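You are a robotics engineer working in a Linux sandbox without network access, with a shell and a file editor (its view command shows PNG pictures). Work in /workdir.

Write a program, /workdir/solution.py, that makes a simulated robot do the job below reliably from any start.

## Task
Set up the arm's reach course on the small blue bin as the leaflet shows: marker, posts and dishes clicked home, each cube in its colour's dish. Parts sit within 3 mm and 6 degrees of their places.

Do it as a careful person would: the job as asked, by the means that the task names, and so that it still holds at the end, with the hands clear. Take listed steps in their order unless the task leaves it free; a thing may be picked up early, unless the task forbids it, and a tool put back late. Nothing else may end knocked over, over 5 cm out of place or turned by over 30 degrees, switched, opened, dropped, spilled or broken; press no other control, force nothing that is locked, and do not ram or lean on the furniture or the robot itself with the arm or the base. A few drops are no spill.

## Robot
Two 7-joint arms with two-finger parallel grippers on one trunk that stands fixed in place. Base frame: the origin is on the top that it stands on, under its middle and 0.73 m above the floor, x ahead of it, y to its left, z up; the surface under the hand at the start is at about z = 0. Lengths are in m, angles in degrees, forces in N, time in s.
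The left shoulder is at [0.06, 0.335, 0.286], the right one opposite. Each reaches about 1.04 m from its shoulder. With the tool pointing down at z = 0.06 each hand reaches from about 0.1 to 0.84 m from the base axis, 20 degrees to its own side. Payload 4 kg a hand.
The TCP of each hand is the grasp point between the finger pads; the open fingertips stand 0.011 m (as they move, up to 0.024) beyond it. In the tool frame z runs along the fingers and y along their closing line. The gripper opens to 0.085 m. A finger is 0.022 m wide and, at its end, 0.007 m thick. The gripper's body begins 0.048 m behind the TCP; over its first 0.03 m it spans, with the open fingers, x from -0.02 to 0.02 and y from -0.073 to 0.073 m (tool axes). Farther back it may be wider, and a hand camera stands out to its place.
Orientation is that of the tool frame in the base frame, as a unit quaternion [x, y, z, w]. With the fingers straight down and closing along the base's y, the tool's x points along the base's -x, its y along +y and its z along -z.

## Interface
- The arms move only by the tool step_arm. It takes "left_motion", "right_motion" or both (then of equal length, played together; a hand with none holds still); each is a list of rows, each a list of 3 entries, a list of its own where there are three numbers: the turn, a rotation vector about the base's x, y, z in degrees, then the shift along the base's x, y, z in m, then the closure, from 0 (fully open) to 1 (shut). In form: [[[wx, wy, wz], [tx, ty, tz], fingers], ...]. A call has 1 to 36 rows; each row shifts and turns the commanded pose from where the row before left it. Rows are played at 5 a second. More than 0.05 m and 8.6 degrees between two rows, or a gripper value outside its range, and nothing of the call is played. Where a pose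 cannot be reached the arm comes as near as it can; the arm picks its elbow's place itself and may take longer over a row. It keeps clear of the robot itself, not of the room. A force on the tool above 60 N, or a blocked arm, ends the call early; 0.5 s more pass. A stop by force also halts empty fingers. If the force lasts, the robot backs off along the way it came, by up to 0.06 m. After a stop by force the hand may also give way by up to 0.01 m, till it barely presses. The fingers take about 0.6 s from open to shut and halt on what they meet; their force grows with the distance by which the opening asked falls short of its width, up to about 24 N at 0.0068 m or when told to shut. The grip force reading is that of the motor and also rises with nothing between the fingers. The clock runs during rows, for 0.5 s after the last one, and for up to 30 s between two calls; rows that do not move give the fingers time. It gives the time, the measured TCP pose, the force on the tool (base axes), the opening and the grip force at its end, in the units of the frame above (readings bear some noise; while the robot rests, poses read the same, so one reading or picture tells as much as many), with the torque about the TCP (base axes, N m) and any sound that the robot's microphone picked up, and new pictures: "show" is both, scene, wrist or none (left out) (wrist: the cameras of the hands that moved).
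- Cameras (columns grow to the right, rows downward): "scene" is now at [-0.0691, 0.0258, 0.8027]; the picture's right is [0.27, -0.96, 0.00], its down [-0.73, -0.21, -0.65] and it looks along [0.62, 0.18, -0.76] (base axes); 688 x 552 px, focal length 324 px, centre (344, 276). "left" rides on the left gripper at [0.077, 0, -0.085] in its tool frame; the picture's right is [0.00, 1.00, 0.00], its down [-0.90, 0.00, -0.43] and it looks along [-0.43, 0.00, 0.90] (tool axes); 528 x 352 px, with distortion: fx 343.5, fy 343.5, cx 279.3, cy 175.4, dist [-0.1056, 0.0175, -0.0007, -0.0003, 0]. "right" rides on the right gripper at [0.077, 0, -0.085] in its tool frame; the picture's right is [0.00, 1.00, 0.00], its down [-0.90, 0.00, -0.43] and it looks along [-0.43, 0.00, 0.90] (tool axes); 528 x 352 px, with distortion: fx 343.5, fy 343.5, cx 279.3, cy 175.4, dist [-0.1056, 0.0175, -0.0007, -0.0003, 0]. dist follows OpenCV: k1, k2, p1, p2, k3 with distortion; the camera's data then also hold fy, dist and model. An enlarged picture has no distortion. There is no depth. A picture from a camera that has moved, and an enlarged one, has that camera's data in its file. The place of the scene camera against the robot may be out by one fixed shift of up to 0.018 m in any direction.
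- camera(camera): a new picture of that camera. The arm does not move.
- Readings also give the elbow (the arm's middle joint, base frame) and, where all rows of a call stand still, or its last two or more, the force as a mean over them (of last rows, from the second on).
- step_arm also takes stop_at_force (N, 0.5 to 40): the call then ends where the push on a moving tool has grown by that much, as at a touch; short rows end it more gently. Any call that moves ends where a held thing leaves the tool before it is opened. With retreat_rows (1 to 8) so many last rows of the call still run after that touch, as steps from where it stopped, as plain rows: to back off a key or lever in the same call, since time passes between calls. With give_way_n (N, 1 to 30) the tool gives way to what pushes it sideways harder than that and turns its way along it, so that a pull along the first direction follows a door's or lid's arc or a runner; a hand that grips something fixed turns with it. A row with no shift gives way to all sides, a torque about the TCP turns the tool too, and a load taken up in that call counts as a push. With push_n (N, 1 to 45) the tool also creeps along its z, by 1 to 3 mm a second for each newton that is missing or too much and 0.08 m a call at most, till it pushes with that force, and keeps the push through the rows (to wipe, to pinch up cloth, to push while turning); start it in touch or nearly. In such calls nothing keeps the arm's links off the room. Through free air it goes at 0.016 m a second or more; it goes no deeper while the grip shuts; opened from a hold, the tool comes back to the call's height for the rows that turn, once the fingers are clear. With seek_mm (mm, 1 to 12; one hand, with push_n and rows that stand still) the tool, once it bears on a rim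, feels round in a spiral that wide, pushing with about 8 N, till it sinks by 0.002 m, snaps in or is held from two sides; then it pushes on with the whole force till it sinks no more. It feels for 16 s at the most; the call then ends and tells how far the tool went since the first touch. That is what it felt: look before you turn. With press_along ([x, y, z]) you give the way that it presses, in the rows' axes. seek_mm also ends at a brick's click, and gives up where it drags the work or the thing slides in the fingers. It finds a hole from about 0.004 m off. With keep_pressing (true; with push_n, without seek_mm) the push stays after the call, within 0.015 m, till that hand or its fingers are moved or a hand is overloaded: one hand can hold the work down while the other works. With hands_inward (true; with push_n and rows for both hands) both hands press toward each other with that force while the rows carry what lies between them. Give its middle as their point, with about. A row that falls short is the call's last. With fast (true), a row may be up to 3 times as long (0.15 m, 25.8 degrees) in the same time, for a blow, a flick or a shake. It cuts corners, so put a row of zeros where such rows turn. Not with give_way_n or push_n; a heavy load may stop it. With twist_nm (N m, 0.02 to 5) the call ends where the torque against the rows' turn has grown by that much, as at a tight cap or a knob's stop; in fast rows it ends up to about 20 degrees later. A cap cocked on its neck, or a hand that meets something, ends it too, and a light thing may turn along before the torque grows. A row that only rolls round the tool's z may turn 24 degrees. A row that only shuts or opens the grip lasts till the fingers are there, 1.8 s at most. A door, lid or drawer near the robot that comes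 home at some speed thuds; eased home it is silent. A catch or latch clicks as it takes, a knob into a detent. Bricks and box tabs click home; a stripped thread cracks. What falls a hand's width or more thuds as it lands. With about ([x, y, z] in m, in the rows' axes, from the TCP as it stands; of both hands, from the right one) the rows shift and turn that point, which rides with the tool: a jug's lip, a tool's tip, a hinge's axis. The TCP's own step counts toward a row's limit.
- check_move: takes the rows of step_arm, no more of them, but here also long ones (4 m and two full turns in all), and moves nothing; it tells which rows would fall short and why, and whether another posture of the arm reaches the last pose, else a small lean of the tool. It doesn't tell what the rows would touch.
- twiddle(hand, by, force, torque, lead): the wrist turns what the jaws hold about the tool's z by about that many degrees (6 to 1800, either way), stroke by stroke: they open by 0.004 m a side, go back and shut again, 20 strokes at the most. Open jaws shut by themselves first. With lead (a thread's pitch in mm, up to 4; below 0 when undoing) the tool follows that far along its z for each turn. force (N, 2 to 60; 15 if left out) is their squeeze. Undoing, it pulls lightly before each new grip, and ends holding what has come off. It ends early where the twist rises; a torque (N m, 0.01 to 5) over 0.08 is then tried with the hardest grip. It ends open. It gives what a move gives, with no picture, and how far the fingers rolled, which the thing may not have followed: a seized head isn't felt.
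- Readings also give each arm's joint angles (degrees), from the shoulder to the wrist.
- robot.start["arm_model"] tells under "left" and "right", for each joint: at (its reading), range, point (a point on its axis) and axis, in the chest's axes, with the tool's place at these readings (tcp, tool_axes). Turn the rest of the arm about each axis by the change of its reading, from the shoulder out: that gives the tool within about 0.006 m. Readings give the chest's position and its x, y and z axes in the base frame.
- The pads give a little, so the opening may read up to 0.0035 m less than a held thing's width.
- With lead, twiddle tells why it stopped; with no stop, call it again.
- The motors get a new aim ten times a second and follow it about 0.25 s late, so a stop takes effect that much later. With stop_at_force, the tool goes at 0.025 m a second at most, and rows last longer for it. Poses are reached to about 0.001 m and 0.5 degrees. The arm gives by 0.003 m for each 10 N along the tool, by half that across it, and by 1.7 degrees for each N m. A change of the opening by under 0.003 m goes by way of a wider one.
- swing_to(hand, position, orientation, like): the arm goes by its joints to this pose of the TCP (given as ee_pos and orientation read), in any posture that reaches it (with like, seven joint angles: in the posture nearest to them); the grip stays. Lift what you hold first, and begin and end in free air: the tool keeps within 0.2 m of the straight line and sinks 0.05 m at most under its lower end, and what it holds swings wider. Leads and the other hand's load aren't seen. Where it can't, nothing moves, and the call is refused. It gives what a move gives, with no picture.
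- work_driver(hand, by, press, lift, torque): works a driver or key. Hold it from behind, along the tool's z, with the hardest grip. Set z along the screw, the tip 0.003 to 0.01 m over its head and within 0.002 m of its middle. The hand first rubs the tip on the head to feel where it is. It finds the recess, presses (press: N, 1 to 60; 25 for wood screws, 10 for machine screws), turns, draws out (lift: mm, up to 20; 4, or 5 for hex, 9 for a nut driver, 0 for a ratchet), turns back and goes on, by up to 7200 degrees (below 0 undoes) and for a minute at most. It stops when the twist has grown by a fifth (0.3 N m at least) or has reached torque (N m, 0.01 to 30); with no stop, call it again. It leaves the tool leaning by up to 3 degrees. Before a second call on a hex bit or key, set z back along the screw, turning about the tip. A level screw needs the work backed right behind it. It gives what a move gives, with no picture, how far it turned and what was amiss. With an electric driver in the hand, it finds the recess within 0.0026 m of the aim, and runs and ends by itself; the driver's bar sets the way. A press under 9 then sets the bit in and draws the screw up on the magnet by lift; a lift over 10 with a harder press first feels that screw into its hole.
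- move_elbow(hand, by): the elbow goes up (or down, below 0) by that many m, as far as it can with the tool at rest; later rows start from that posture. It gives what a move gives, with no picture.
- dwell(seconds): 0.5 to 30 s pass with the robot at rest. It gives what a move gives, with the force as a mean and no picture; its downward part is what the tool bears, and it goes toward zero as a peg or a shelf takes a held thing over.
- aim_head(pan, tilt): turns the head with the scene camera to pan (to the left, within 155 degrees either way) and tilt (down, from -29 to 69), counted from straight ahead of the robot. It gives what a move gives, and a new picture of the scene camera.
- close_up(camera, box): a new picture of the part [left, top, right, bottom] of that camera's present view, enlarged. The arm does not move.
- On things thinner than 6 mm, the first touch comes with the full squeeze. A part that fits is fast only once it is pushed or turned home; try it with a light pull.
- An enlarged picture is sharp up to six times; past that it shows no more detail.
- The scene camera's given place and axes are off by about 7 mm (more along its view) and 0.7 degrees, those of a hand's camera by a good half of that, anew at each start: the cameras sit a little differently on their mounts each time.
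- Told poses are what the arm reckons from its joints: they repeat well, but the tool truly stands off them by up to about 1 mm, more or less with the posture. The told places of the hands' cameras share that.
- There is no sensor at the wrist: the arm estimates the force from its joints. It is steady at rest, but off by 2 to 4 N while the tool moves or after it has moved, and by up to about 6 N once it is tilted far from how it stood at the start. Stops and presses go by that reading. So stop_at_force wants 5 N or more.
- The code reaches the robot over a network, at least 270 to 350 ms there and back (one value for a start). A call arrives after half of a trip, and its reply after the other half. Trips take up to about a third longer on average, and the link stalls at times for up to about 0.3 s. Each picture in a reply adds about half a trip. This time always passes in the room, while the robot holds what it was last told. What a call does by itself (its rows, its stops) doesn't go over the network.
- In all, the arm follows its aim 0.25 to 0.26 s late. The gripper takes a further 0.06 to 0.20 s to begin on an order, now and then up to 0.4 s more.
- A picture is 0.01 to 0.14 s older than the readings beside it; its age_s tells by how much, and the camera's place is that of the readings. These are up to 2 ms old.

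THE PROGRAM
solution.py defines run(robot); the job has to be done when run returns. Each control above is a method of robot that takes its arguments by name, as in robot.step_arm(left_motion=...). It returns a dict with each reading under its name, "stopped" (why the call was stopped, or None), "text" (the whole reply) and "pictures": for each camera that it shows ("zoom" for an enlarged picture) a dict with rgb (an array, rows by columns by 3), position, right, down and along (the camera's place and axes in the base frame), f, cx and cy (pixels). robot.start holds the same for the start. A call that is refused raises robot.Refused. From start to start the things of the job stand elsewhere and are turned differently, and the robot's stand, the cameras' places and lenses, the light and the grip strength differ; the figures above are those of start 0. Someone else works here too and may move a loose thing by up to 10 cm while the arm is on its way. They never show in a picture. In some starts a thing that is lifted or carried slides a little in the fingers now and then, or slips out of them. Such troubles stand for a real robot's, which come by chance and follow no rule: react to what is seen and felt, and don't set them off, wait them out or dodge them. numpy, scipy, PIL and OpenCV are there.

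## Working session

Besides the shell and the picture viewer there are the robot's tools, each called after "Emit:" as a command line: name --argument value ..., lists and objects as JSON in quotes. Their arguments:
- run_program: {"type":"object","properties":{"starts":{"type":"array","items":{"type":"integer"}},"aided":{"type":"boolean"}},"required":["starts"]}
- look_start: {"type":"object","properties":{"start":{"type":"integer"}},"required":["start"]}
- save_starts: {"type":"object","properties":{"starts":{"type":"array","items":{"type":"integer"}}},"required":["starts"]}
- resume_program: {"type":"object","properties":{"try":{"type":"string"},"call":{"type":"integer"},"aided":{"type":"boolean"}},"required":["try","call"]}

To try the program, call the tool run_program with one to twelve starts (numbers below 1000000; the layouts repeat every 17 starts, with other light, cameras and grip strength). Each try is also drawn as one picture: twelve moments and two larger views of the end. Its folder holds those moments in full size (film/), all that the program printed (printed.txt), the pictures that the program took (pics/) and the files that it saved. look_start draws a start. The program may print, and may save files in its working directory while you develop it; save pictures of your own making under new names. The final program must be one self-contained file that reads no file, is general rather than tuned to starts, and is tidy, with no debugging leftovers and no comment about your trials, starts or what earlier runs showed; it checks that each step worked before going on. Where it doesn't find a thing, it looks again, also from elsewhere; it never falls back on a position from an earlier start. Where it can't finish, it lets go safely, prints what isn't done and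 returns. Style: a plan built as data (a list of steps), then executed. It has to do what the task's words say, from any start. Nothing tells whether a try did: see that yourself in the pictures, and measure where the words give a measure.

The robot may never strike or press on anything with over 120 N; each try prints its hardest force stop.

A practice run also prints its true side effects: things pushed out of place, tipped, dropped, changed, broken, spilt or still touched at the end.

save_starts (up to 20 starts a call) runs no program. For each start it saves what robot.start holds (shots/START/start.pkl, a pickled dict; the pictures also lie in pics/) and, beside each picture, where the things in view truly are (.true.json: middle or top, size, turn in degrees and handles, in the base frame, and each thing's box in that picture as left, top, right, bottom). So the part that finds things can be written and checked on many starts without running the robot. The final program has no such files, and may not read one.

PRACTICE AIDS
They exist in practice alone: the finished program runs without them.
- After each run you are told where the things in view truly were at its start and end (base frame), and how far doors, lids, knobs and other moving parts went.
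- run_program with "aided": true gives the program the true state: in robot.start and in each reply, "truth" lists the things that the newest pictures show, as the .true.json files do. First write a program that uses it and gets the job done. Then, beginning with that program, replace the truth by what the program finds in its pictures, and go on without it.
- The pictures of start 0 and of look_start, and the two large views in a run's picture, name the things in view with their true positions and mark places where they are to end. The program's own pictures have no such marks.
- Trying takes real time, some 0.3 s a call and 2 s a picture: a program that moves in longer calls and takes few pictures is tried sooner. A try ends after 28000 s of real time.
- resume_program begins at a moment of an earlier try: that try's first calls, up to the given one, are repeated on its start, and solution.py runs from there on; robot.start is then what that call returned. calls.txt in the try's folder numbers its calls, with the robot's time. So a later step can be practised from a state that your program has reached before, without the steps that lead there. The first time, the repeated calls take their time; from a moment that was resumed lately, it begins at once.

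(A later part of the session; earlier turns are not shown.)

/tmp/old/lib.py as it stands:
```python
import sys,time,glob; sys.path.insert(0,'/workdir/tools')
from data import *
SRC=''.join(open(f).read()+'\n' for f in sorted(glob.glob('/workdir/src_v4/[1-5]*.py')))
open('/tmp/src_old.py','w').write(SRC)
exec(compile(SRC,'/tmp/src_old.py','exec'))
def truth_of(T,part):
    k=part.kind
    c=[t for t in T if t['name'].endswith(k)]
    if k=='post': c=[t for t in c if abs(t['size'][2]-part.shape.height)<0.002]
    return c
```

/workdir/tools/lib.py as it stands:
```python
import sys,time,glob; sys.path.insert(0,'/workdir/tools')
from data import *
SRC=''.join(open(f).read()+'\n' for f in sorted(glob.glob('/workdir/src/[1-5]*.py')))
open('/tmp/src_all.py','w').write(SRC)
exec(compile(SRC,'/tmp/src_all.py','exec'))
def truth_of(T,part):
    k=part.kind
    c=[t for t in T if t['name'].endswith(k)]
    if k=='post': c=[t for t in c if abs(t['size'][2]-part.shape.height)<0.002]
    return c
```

Emit:
run_program --starts '[56,60,57,50]' --aided true

```text
start 56: the program ran to its end; ended at 1580 s after 651 calls; force stops 0; side effects: none; picture: runs/017_start56/film.png
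truly, at the start (base frame, m): target cube middle [0.462, 0.452, 0.016], turned -86.0 degrees; target cube middle [0.651, 0.425, 0.016], turned 179.0 degrees; target cube middle [0.866, 0.335, 0.016], turned 77.0 degrees; start marker middle [0.518, 0.004, 0.015], turned 68.0 degrees; target post middle [0.599, -0.018, 0.025], turned -89.0 degrees; target dish middle [0.724, 0.381, 0.012], turned -13.0 degrees; target post middle [0.43, 0.132, 0.038], turned 39.0 degrees; target dish middle [0.755, 0.501, 0.012], turned 17.0 degrees; target post middle [0.321, 0.267, 0.045], turned 39.0 degrees; target dish middle [0.584, 0.483, 0.012], turned -107.0 degrees; target post middle [0.394, 0.177, 0.052], turned 39.0 degrees; course leaflet middle [0.296, 0.49, 0.133], turned 46.0 degrees
truly, at the end (base frame, m): target cube middle [0.591, 0.163, 0.194], turned -45.0 degrees; target cube middle [0.624, 0.259, 0.209], turned -135.0 degrees; target cube middle [0.527, 0.228, 0.223], turned 136.0 degrees; target cube middle [0.866, 0.335, 0.016], turned 77.0 degrees; start marker middle [0.688, 0.193, 0.136], turned -174.0 degrees; target post middle [0.591, 0.163, 0.146], turned -60.0 degrees; target dish middle [0.591, 0.163, 0.173], turned -4.0 degrees; target post middle [0.624, 0.259, 0.153], turned 23.0 degrees; target dish middle [0.624, 0.259, 0.187], turned -2.0 degrees; target post middle [0.527, 0.229, 0.16], turned 81.0 degrees; target dish middle [0.527, 0.228, 0.201], turned -117.0 degrees; target post middle [0.527, 0.293, 0.167], turned 31.0 degrees; target dish middle [0.777, 0.204, 0.012], turned -12.0 degrees; course leaflet middle [0.307, 0.486, 0.133], turned 48.0 degrees
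put in the start marker: the start marker slipped out of the fingers
put in the orange post: the orange post slipped out of the fingers
put in the pink post: the pink post slipped out of the fingers
put in the pink post: the fingers missed the pink post
put in the pink post: the fingers missed the pink post
put in the pink post: the fingers missed the pink post
put in the pink post: the fingers missed the pink post
put in the pink post: the pink post cannot be reached
put in the pink post: the fingers missed the pink post
put in the yellow dish: the yellow dish slipped out of the fingers
put in the green dish: the green dish slipped out of the fingers
put in the orange dish: the orange dish slipped out of the fingers
put in the orange dish: the orange dish has turned in the fingers
put in the pink post: the pink post slipped out of the fingers
put in the pink dish: the pink dish slipped out of the fingers
put in the pink dish: the pink dish cannot be reached
put in the pink dish: the pink dish cannot be reached
put in the pink dish: the pink dish cannot be reached
put in the pink dish: the pink dish cannot be reached
put in the pink dish: the pink dish cannot be reached
Not done: pink dish, pink cube

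start 60: the program ran to its end; ended at 2747 s after 1162 calls; force stops 0; side effects: course dish green on the floor; picture: runs/017_start60/film.png
truly, at the start (base frame, m): target cube middle [0.612, 0.617, 0.016], turned 42.0 degrees; target cube middle [0.555, 0.562, 0.016], turned 54.0 degrees; target cube middle [0.868, 0.376, 0.016], turned 16.0 degrees; target cube middle [0.496, 0.53, 0.016], turned 26.0 degrees; start marker middle [0.528, 0.055, 0.015], turned -120.0 degrees; target post middle [0.371, 0.072, 0.025], turned -110.0 degrees; target dish middle [0.75, 0.473, 0.012], turned 44.0 degrees; target post middle [0.432, 0.129, 0.038], turned 43.0 degrees; target dish middle [0.825, 0.307, 0.012], turned -107.0 degrees; target post middle [0.314, 0.256, 0.045], turned 43.0 degrees; target dish middle [0.656, 0.437, 0.012], turned -16.0 degrees; target post middle [0.393, 0.171, 0.052], turned 43.0 degrees; target dish middle [0.731, 0.365, 0.012], turned 149.0 degrees; peg plate middle [0.557, 0.263, 0.125], turned 45.0 degrees; small bin lid middle [0.555, 0.265, 0.119], turned 45.0 degrees; post holder middle [0.393, 0.171, 0.009], turned 43.0 degrees
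truly, at the end (base frame, m): target cube middle [0.556, 0.197, 0.194], turned 46.0 degrees; target cube middle [0.555, 0.562, 0.016], turned 54.0 degrees; target cube middle [0.49, 0.263, 0.222], turned -44.0 degrees; target cube middle [0.488, 0.326, 0.237], turned -44.0 degrees; start marker middle [0.651, 0.229, 0.136], turned -113.0 degrees; target post middle [0.555, 0.197, 0.146], turned -65.0 degrees; target dish middle [0.555, 0.197, 0.173], turned 0.0 degrees; target post middle [0.586, 0.294, 0.154], turned 100.0 degrees; target dish middle [0.934, 0.254, -0.718], turned -161.0 degrees; target post middle [0.49, 0.262, 0.16], turned 14.0 degrees; target dish middle [0.49, 0.262, 0.201], turned -64.0 degrees; target post middle [0.489, 0.326, 0.167], turned -10.0 degrees; target dish middle [0.489, 0.326, 0.215], turned 51.0 degrees; course leaflet middle [0.232, 0.575, 0.133], turned 28.0 degrees
truly, parts that move: left window sash turns from 0 (shut) to 80 (open) degrees: 0 at the start, 0 to 0 on the way, 0 at the end
put in the start marker: the start marker slipped out of the fingers
put in the start marker: the start marker slipped out of the fingers
put in the green post: the green post slipped out of the fingers
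put in the green post: the green post slipped out of the fingers
put in the pink post: the pink post slipped out of the fingers
put in the green dish: the green dish slipped out of the fingers
put in the green dish: the green dish was not found
put in the green dish: the green dish was not found
put in the green dish: the green dish was not found
put in the orange dish: the orange dish slipped out of the fingers
put in the pink dish: the pink dish slipped out of the fingers
put in the green dish: the green dish was not found
put in the green dish: the green dish was not found
put in the green dish: the green dish was not found
put in the green dish: the green dish was not found
put in the green dish: the green dish was not found
put in the green dish: the green dish was not found
put in the green dish: the green dish was not found
put in the green dish: the green dish was not found
put in the green dish: the green dish was not found
Not done: green dish, green cube

start 57: the program ran to its end; ended at 1029 s after 438 calls; force stops 0; side effects: none; picture: runs/017_start57/film.png
truly, at the start (base frame, m): target cube middle [0.699, 0.472, 0.016], turned -118.0 degrees; target cube middle [0.839, 0.318, 0.016], turned -78.0 degrees; target cube middle [0.729, 0.423, 0.016], turned -144.0 degrees; target cube middle [0.887, 0.35, 0.016], turned 127.0 degrees; start marker middle [0.513, -0.093, 0.015], turned 5.0 degrees; target post middle [0.356, 0.273, 0.025], turned 16.0 degrees; target dish middle [0.63, 0.429, 0.012], turned -67.0 degrees; target post middle [0.491, 0.042, 0.038], turned 42.0 degrees; target dish middle [0.717, 0.349, 0.012], turned 139.0 degrees; target post middle [0.375, 0.171, 0.045], turned 42.0 degrees; target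 dish middle [0.62, 0.6, 0.012], turned -103.0 degrees; target post middle [0.453, 0.085, 0.052], turned 42.0 degrees; target dish middle [0.58, 0.514, 0.012], turned -1.0 degrees; course leaflet middle [0.306, 0.512, 0.133], turned 45.0 degrees; peg plate middle [0.592, 0.228, 0.125], turned 45.0 degrees; small bin lid middle [0.59, 0.23, 0.119], turned 45.0 degrees
truly, at the end (base frame, m): target cube middle [0.591, 0.162, 0.194], turned -134.0 degrees; target cube middle [0.622, 0.261, 0.208], turned -45.0 degrees; target cube middle [0.524, 0.227, 0.223], turned -134.0 degrees; target cube middle [0.887, 0.35, 0.016], turned 127.0 degrees; start marker middle [0.687, 0.194, 0.136], turned -176.0 degrees; target post middle [0.591, 0.163, 0.146], turned -14.0 degrees; target dish middle [0.591, 0.163, 0.173], turned -101.0 degrees; target post middle [0.622, 0.259, 0.153], turned 139.0 degrees; target dish middle [0.622, 0.259, 0.187], turned 138.0 degrees; target post middle [0.526, 0.228, 0.16], turned 8.0 degrees; target dish middle [0.526, 0.228, 0.201], turned -179.0 degrees; target post middle [0.49, 0.143, 0.015], turned 92.0 degrees; target dish middle [0.58, 0.514, 0.012], turned -1.0 degrees; course leaflet middle [0.306, 0.512, 0.133], turned 45.0 degrees
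put in the start marker: the start marker slipped out of the fingers
put in the green post: the green post slipped out of the fingers
put in the orange post: the orange post slipped out of the fingers
put in the pink post: the pink post slipped out of the fingers
put in the pink post: the pink post cannot be reached
put in the pink post: the pink post cannot be reached
put in the pink post: the pink post cannot be reached
put in the pink post: the pink post cannot be reached
put in the pink post: the pink post cannot be reached
put in the pink post: the pink post cannot be reached
put in the yellow dish: the yellow dish slipped out of the fingers
put in the green cube: the green cube slipped out of the fingers
put in the pink post: the pink post cannot be reached
put in the pink post: the pink post cannot be reached
put in the pink post: the pink post cannot be reached
put in the pink post: the pink post cannot be reached
put in the pink post: the pink post cannot be reached
put in the pink post: the pink post cannot be reached
Not done: pink post, pink dish, pink cube

start 50: the program ran to its end; ended at 1128 s after 513 calls; force stops 0; side effects: none; picture: runs/017_start50/film.png
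truly, at the start (base frame, m): target cube middle [0.662, 0.506, 0.016], turned 48.0 degrees; target cube middle [0.822, 0.415, 0.016], turned -5.0 degrees; target cube middle [0.709, 0.46, 0.016], turned -124.0 degrees; start marker middle [0.749, 0.22, 0.015], turned -16.0 degrees; target post middle [0.255, 0.287, 0.025], turned 160.0 degrees; target dish middle [0.61, 0.447, 0.012], turned 35.0 degrees; target post middle [0.486, 0.097, 0.038], turned 39.0 degrees; target dish middle [0.754, 0.367, 0.012], turned -54.0 degrees; target post middle [0.376, 0.232, 0.045], turned 39.0 degrees; target dish middle [0.543, 0.557, 0.012], turned 31.0 degrees; target post middle [0.45, 0.142, 0.052], turned 39.0 degrees; target dish middle [0.67, 0.589, 0.012], turned -29.0 degrees; post holder middle [0.45, 0.142, 0.009], turned 39.0 degrees; peg plate middle [0.522, 0.298, 0.125], turned 45.0 degrees; course leaflet middle [0.204, 0.591, 0.133], turned 46.0 degrees; small bin lid middle [0.52, 0.3, 0.119], turned 45.0 degrees
truly, at the end (base frame, m): target cube middle [0.524, 0.234, 0.195], turned 47.0 degrees; target cube middle [0.554, 0.331, 0.209], turned 46.0 degrees; target cube middle [0.457, 0.298, 0.223], turned -43.0 degrees; target cube middle [0.455, 0.363, 0.237], turned -134.0 degrees; start marker middle [0.618, 0.268, 0.136], turned 15.0 degrees; target post middle [0.523, 0.235, 0.146], turned 115.0 degrees; target dish middle [0.523, 0.235, 0.173], turned -95.0 degrees; target post middle [0.552, 0.332, 0.153], turned 56.0 degrees; target dish middle [0.552, 0.332, 0.187], turned -32.0 degrees; target post middle [0.456, 0.299, 0.16], turned 41.0 degrees; target dish middle [0.457, 0.299, 0.201], turned -79.0 degrees; target post middle [0.454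, 0.363, 0.167], turned -22.0 degrees; target dish middle [0.454, 0.364, 0.215], turned -95.0 degrees; course leaflet middle [0.204, 0.591, 0.133], turned 46.0 degrees
put in the pink post: the pink post slipped out of the fingers
put in the yellow dish: the yellow dish slipped out of the fingers
put in the orange dish: the orange dish slipped out of the fingers
put in the pink dish: the pink dish slipped out of the fingers
put in the green cube: the green cube slipped out of the fingers
The course is set up.
```

```bash
cd /workdir; OMP_NUM_THREADS=1 python3 tools/summ.py 017 | cut -c1-175 | grep -v "was not found" | head -150
```

```text
## 017_start50 t 1118.4 looks 138 moves 29 side 11 probes 30 slidelooks 4 replan 5 lost 9 right
    pink post |  270.5 !! DROP pink post thud None
    pink post |  275.2 !! SETBACK the pink post slipped out of the fingers
    pink post |  282.0  move pink post right lean-80 cost10.2 spare9 SIDE [0.25 0.27 0.03] tilt 90->90 cpu26
    pink post |  349.5  move pink post right lean-90 cost8.6 spare16 SIDE [0.36 0.05 0.03] tilt 90->90 cpu29
    pink post |  388.6  move pink post right lean70 cost3.0 spare16 SIDE [0.31 0.1  0.06] tilt 90->0 cpu29
    yellow dish |  497.7 !! DROP yellow dish None None
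    yellow dish |  501.8 !! SETBACK the yellow dish slipped out of the fingers
    yellow dish |  505.0    #219 step_arm ['left hand out of reach, approached as far as the arm can: row 2 (row 2: joint 6 at its end (1 is at the shoulder); short by 0.013 m
    yellow dish |  508.9  move yellow dish left lean140 cost13.8 spare16 SIDE [0.27 0.15 0.03] tilt 180->75 cpu36
    yellow dish |  531.6  move yellow dish left lean140 cost13.2 spare16 SIDE [0.34 0.46 0.03] tilt 180->75 cpu41
    yellow dish |  571.1  move yellow dish left lean-90 cost7.2 spare16 SIDE [0.21 0.27 0.03] tilt 75->47 cpu43
    orange dish |  677.7 !! DROP orange dish thud None
    orange dish |  682.4 !! SETBACK the orange dish slipped out of the fingers
    orange dish |  694.4  move orange dish left lean140 cost11.0 spare16 SIDE [0.34 0.46 0.03] tilt 180->75 cpu51
    orange dish |  737.4  move orange dish left lean-90 cost7.2 spare16 SIDE [0.21 0.27 0.03] tilt 75->47 cpu51
    pink dish |  806.7 !! DROP pink dish thud None
    pink dish |  811.4 !! SETBACK the pink dish slipped out of the fingers
    pink dish |  818.5  move pink dish left lean-130 cost9.3 spare16 SIDE [0.59 0.66 0.03] tilt 180->90 cpu56
    pink dish |  857.0  move pink dish left lean-40 cost2.1 spare16 SIDE [0.54 0.57 0.03] tilt 90->47 cpu57
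    yellow cube |  904.5  move yellow cube left lean-32 cost2.8 spare22 SIDE [0.56 0.56 0.03] tilt 0->0 cpu64
    green cube |  994.6 !! DROP green cube thud None
    green cube |  999.2 !! SETBACK the green cube slipped out of the fingers
    end 138 sM:2.7/0 yP:2.3/1 gP:2.0/1 oP:0.8/0 pP:0.6/0 yD:2.3/0 gD:2.0/0 oD:1.5/0 pD:1.5/0 yC:2.9/0/2 gC:2.6/0/1 oC:1.5/0/2 pC:0.8/0/1
## 017_start56 t 1573.0 looks 174 moves 42 side 22 probes 24 slidelooks 1 replan 10 lost 22 right
    start marker |   91.2  move start marker left lean50 cost1.8 spare16 SIDE [ 0.44 -0.05  0.04] tilt 47->0 cpu14
    start marker |  109.3 !! DROP start marker thud None
    start marker |  114.0 !! SETBACK the start marker slipped out of the fingers
    start marker |  135.3  move start marker left lean78 cost3.3 spare11 SIDE [ 0.48 -0.06  0.03] tilt 47->47 cpu39
    start marker |  186.1  move start marker left lean50 cost2.0 spare16 SIDE [ 0.48 -0.05  0.04] tilt 47->0 cpu48
    orange post |  369.3 !! DROP orange post thud None
    orange post |  374.3 !! SETBACK the orange post slipped out of the fingers
    orange post |  380.7  move orange post right lean-130 cost16.1 spare9 SIDE [0.18 0.18 0.03] tilt 90->90 cpu64
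    orange post |  449.8  move orange post right lean70 cost6.3 spare9 SIDE [0.27 0.13 0.05] tilt 90->0 cpu65
    pink post |  545.0 !! SETBACK the pink post slipped out of the fingers
    pink post |  551.8  move pink post right lean-66 cost8.4 spare62 SIDE [0.32 0.02 0.02] tilt 90->90 cpu77
    pink post |  579.1 !! SETBACK the fingers missed the pink post
    pink post |  589.5  move pink post right lean3 cost12.8 spare62 SIDE [0.3  0.04 0.02] tilt 90->90 cpu83
    pink post |  617.7 !! SETBACK the fingers missed the pink post
    pink post |  628.9  move pink post right lean21 cost16.7 spare62 SIDE [0.34 0.   0.02] tilt 90->90 cpu92
    pink post |  644.4  move pink post right lean-108 cost17.2 spare62 SIDE [0.27 0.13 0.02] tilt 90->90 cpu98
    pink post |  661.0  move pink post right lean-113 cost16.7 spare62 SIDE [0.35 0.01 0.02] tilt 90->90 cpu102
    pink post |  676.8 !! SETBACK the fingers missed the pink post
    pink post |  688.2  move pink post right lean35 cost20.9 spare62 SIDE [0.18 0.18 0.02] tilt 90->90 cpu110
    pink post |  711.6  move pink post right lean74 cost20.9 spare62 SIDE [0.19 0.18 0.02] tilt 90->90 cpu116
    pink post |  727.8 !! SETBACK the fingers missed the pink post
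    pink post |  759.5 !! SETBACK the pink post cannot be reached
    pink post |  774.2  move pink post right lean-34 cost11.4 spare62 SIDE [0.3  0.09 0.02] tilt 90->90 cpu145
    pink post |  789.0  move pink post right lean152 cost11.3 spare62 SIDE [0.3  0.09 0.02] tilt 90->90 cpu149
    pink post |  805.5 !! SETBACK the fingers missed the pink post
    yellow dish |  837.9 !! DROP yellow dish thud None
    yellow dish |  842.8 !! SETBACK the yellow dish slipped out of the fingers
    yellow dish |  845.8    #321 step_arm ['left hand out of reach, approached as far as the arm can: row 4 (row 4: joint 4 at its end (1 is at the shoulder); short by 0.013 m
    yellow dish |  848.7  move yellow dish left lean140 cost9.4 spare16 SIDE [ 0.43 -0.06  0.03] tilt 180->90 cpu154
    yellow dish |  891.3  move yellow dish right lean60 cost4.1 spare16 SIDE [ 0.53 -0.06  0.02] tilt 90->0 cpu157
    green dish | 1013.5 !! DROP green dish thud None
    green dish | 1018.2 !! SETBACK the green dish slipped out of the fingers
    green dish | 1024.2  move green dish left lean-130 cost9.5 spare16 SIDE [ 0.47 -0.06  0.03] tilt 180->90 cpu165
    green dish | 1066.8  move green dish left lean-50 cost2.3 spare16 SIDE [ 0.4  -0.13  0.03] tilt 90->47 cpu168
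    orange dish | 1131.7 !! DROP orange dish thud None
    orange dish | 1136.5 !! SETBACK the orange dish slipped out of the fingers
    orange dish | 1176.1 !! SETBACK the orange dish has turned in the fingers
    pink post | 1353.8  move pink post left lean-148 cost4.6 spare12 SIDE [0.67 0.48 0.03] tilt 103->103 propped cpu190
    pink post | 1371.9  move pink post left lean-30 cost5.8 spare9 SIDE [0.24 0.13 0.07] tilt 89->0 propped cpu191
    pink post | 1399.4 !! DROP pink post thud None
    pink post | 1404.2 !! SETBACK the pink post slipped out of the fingers
    pink post | 1421.0  move pink post left lean-120 cost8.4 spare16 SIDE [0.26 0.15 0.03] tilt 90->90 cpu194
    pink post | 1428.0  move pink post left lean70 cost4.3 spare16 SIDE [0.25 0.12 0.06] tilt 90->0 cpu196
    pink dish | 1525.1 !! DROP pink dish thud None
    pink dish | 1529.9 !! SETBACK the pink dish slipped out of the fingers
    pink dish | 1532.5    #632 step_arm ['left hand out of reach, approached as far as the arm can: row 2 (row 2: joint 4 at its end (1 is at the shoulder); short by 0.01 m an
    pink dish | 1548.4 !! SETBACK the pink dish cannot be reached
    pink dish | 1552.3 !! SETBACK the pink dish cannot be reached
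    pink dish | 1565.8 !! SETBACK the pink dish cannot be reached
    pink dish | 1569.4 !! SETBACK the pink dish cannot be reached
    pink dish | 1573.0 !! SETBACK the pink dish cannot be reached
    end 174 sM:1.7/0 yP:2.1/0 gP:1.2/1 oP:1.7/0 pP:1.8/0 yD:2.1/0 gD:1.2/0 oD:2.2/0 pD:67.2/0 yC:2.2/0/1 gC:1.3/0/1 oC:95.4/0/1 pC:105.2/0/1
## 017_start57 t 1017.2 looks 122 moves 23 side 6 probes 18 slidelooks 0 replan 2 lost 18 right
    start marker |   95.5 !! DROP start marker thud None
    start marker |  100.2 !! SETBACK the start marker slipped out of the fingers
    start marker |  105.7  move start marker left lean-120 cost8.2 spare16 SIDE [ 0.39 -0.14  0.03] tilt 180->90 cpu16
    start marker |  148.4  move start marker left lean60 cost3.2 spare16 SIDE [ 0.3  -0.14  0.04] tilt 90->0 cpu17
    start marker |  158.3  move start marker left lean60 cost2.7 spare16 SIDE [ 0.3  -0.19  0.04] tilt 90->0 cpu18
    green post |  296.6 !! DROP green post thud None
    green post |  301.3 !! SETBACK the green post slipped out of the fingers
    green post |  321.5  move green post left lean70 cost3.6 spare16 SIDE [ 0.31 -0.18  0.04] tilt 90->0 cpu30
    orange post |  414.1 !! DROP orange post thud None
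    orange post |  418.9 !! SETBACK the orange post slipped out of the fingers
    orange post |  424.1  move orange post right lean-80 cost7.6 spare16 SIDE [0.21 0.15 0.03] tilt 90->90 cpu36
    orange post |  517.0  move orange post right lean70 cost3.0 spare16 SIDE [0.31 0.05 0.05] tilt 90->0 cpu38
    pink post |  621.6 !! DROP pink post thud None
    pink post |  626.5 !! SETBACK the pink post slipped out of the fingers
    pink post |  632.2 !! SETBACK the pink post cannot be reached
    pink post |  640.6 !! SETBACK the pink post cannot be reached
    pink post |  647.6 !! SETBACK the pink post cannot be reached
    pink post |  653.8 !! SETBACK the pink post cannot be reached
    pink post |  660.6 !! SETBACK the pink post cannot be reached
    pink post |  667.8 !! SETBACK the pink post cannot be reached
    yellow dish |  701.6 !! DROP yellow dish thud None
    yellow dish |  706.4 !! SETBACK the yellow dish slipped out of the fingers
    green cube |  886.9 !! DROP green cube thud None
    green cube |  891.0 !! SETBACK the green cube slipped out of the fingers
    green cube |  893.5    #379 step_arm ['left hand out of reach, approached as far as the arm can: row 2 (row 2: joint 4 at its end (1 is at the shoulder); short by 0.013 m 
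    pink post |  981.4 !! SETBACK the pink post cannot be reached
    pink post |  987.3 !! SETBACK the pink post cannot be reached
    pink post |  993.5 !! SETBACK the pink post cannot be reached
    pink post | 1005.5 !! SETBACK the pink post cannot be reached
    pink post | 1011.3 !! SETBACK the pink post cannot be reached
    pink post | 1017.2 !! SETBACK the pink post cannot be reached
    end 122 sM:1.4/0 yP:0.7/0 gP:1.1/0 oP:0.4/0 pP:65.0/0 yD:0.7/0 gD:1.1/0 oD:0.4/0 pD:66.1/0 yC:1.7/0/1 gC:1.2/0/0 oC:2.1/0/1 pC:67.0/0/1
## 017_start60 t 2740.7 looks 434 moves 26 side 8 probes 19 slidelooks 0 replan 1 lost 8 right
    start marker |   81.3 !! DROP start marker thud None
    start marker |   85.9 !! SETBACK the start marker slipped out of the fingers
    start marker |   91.9  move start marker left lean50 cost3.1 spare16 SIDE [ 0.4  -0.03  0.04] tilt 90->0 cpu24
    start marker |  156.1 !! SETBACK the start marker slipped out of the fingers
    start marker |  159.5  move start marker left lean140 cost8.1 spare16 SIDE [ 0.32 -0.07  0.02] tilt 180->90 cpu28
    start marker |  198.0  move start marker left lean60 cost3.1 spare16 SIDE [ 0.31 -0.15  0.04] tilt 90->0 cpu29
    green post |  324.9 !! DROP green post thud None
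    green post |  329.4 !! SETBACK the green post slipped out of the fingers
    green post |  335.3  move green post left lean-86 cost4.0 spare61 SIDE [ 0.44 -0.06  0.02] tilt 90->90 cpu42
    green post |  360.1 !! SETBACK the green post slipped out of the fingers
    green post |  367.9  move green post left lean-79 cost1.0 spare61 SIDE [ 0.36 -0.02  0.02] tilt 90->90 cpu52
    green post |  408.2  move green post right lean70 cost5.6 spare16 SIDE [ 0.46 -0.07  0.04] tilt 90->0 cpu53
    pink post |  593.4 !! DROP pink post thud None
    pink post |  598.0 !! SETBACK the pink post slipped out of the fingers
    pink post |  605.3  move pink post right lean-90 cost6.0 spare16 SIDE [0.28 0.07 0.03] tilt 90->90 cpu61
    pink post |  613.3  move pink post right lean60 cost4.1 spare16 SIDE [0.19 0.21 0.07] tilt 90->0 cpu63
    green dish |  750.1 !! DROP green dish thud, thud None
    green dish |  754.8 !! SETBACK the green dish slipped out of the fingers
    green dish | 1055.6    swing posture differs [ 36.   2.  -0. 106.  10.  73. -23.] [ 24.   2. -12. 106.  10.  73. -23.]
    green dish | 1082.5    swing posture differs [  3.   1.  -2. 118.  -5.  62. -68.] [-10.   1. -15. 118.  -5.  62. -68.]
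    green dish | 1086.3    swing posture differs [  35.   -0.   -0.  120.    5.   86. -123.] [   6.    0.  -29.  119.    6.   86. -123.]
    orange dish | 1190.4 !! DROP orange dish None None
    orange dish | 1195.0 !! SETBACK the orange dish slipped out of the fingers
    pink dish | 1261.8 !! DROP pink dish thud None
    pink dish | 1266.4 !! SETBACK the pink dish slipped out of the fingers
    pink dish | 1270.2    #549 step_arm ['left hand out of reach, approached as far as the arm can: row 7 (row 7: joint 4 at its end (1 is at the shoulder); short by 0.011 m a
    green dish | 1671.3    swing posture differs [ 41.   1.  -0. 113. -18.  73. 115.] [ 26.   1. -15. 113. -18.  73. 115.]
    green dish | 2687.0    swing posture differs [ 34.  -1.  -0. 112.  -1.  70. 101.] [ 22.  -1. -12. 111.  -1.  70. 101.]
    end 433 sM:1.8/0 yP:2.0/0 gP:1.6/1 oP:1.4/0 pP:1.7/0 yD:2.0/0 gD:103.0/0 oD:1.4/0 pD:1.7/0 yC:1.7/0/1 gC:102.7/0/1 oC:0.9/0/1 pC:2.2/0/1
```

```bash
cd /workdir; awk '$1>535 && $1<720' runs/017_start56/log.txt | cut -c1-200
```

```text
 537.6   look057 #211
 537.6    aim ok s1.00 at[0.393, 0.178, 0.052] err[-0.5, 1.2, 0.0] tilt0.0/0 moved [0.3, 0.4, 0.0]
 541.6    closed 0.0148 31.6 [-0.1, 1.4, 1.8]
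 541.6   look058 #214
 541.6    noted [0.81, 0.78] [0.4, -0.2, 0.0] true-est(part axes)[0.9, -0.0, -0.0] tilt0.0/0
 545.0    LOST pink post score1.00
 545.0 !! SETBACK the pink post slipped out of the fingers
 551.8   look059 #219
 551.8  move pink post right lean-66 cost8.4 spare62 SIDE [0.32 0.02 0.02] tilt 90->90 cpu77
 569.9   look060 #223
 569.9    aim ok s0.84 at[0.433, 0.236, 0.008] err[-0.7, 0.9, -0.5] tilt90.0/90 moved [0.0, 0.3, 0.0]
 574.6   look061 #225
 574.6    aim ok s0.84 at[0.433, 0.236, 0.008] err[-1.0, 0.6, -0.5] tilt90.0/90 moved [-0.2, -0.3, 0.0]
 579.1    closed 0.0 21.8 [-2.5, -3.1, 5.8]
 579.1    LOST pink post score0.84
 579.1 !! SETBACK the fingers missed the pink post
 589.5   look062 #232
 589.5  move pink post right lean3 cost12.8 spare62 SIDE [0.3  0.04 0.02] tilt 90->90 cpu83
 608.0   look063 #236
 608.0    aim ok s0.76 at[0.418, 0.274, 0.008] err[-1.6, 0.7, 0.5] tilt90.0/90 moved [0.1, -0.8, 0.0]
 613.0   look064 #238
 613.0    aim ok s0.78 at[0.419, 0.273, 0.008] err[-0.8, 0.1, 0.5] tilt90.0/90 moved [0.8, -0.6, 0.0]
 617.7    closed 0.0 24.1 [-0.3, -2.1, 3.2]
 617.7    LOST pink post score0.78
 617.7 !! SETBACK the fingers missed the pink post
 628.9   look065 #245
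 628.9  move pink post right lean21 cost16.7 spare62 SIDE [0.34 0.   0.02] tilt 90->90 cpu92
 644.4   look066 #249
 644.4    aim REPLAN s0.76 at[0.415, 0.295, 0.008] err[-1.3, 0.6, 0.5] tilt90.0/90 moved [-0.0, -0.2, -0.0]
 644.4  move pink post right lean-108 cost17.2 spare62 SIDE [0.27 0.13 0.02] tilt 90->90 cpu98
 653.5   look067 #252
 653.5    aim ok s0.81 at[0.415, 0.295, 0.008] err[-1.3, 0.6, 0.5] tilt90.0/90 moved [0.0, 0.0, 0.0]
 658.1   look068 #254
 658.1    aim REPLAN s0.88 at[0.415, 0.294, 0.008] err[-0.7, 0.4, 0.5] tilt90.0/90 moved [0.6, -0.2, 0.0]
 661.0  move pink post right lean-113 cost16.7 spare62 SIDE [0.35 0.01 0.02] tilt 90->90 cpu102
 667.8   look069 #258
 667.8    aim ok s0.88 at[0.415, 0.295, 0.008] err[-1.3, 0.6, 0.5] tilt90.0/90 moved [-0.6, 0.2, 0.0]
 672.4   look070 #260
 672.4    aim ok s0.88 at[0.415, 0.294, 0.008] err[-0.8, 0.4, 0.5] tilt90.0/90 moved [0.5, -0.2, 0.0]
 676.8    closed 0.0 23.9 [-1.5, 2.7, 1.0]
 676.8    LOST pink post score0.88
 676.8 !! SETBACK the fingers missed the pink post
 681.2 == put in the pink post #264 cpu103
 688.2   look071 #267
 688.2  move pink post right lean35 cost20.9 spare62 SIDE [0.18 0.18 0.02] tilt 90->90 cpu110
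 703.6   look072 #271
 703.6    aim ok s0.77 at[0.419, 0.307, 0.008] err[-1.4, 0.7, 0.5] tilt90.0/90 moved [0.3, 0.1, 0.0]
 708.8   look073 #273
 708.8    aim REPLAN s0.83 at[0.419, 0.307, 0.008] err[-0.9, 0.5, 0.5] tilt90.0/90 moved [0.5, -0.2, 0.0]
 711.6  move pink post right lean74 cost20.9 spare62 SIDE [0.19 0.18 0.02] tilt 90->90 cpu116
 718.3   look074 #277
 718.3    aim ok s0.83 at[0.418, 0.307, 0.008] err[-1.8, 0.6, 0.5] tilt90.0/90 moved [-0.9, 0.1, 0.0]
```

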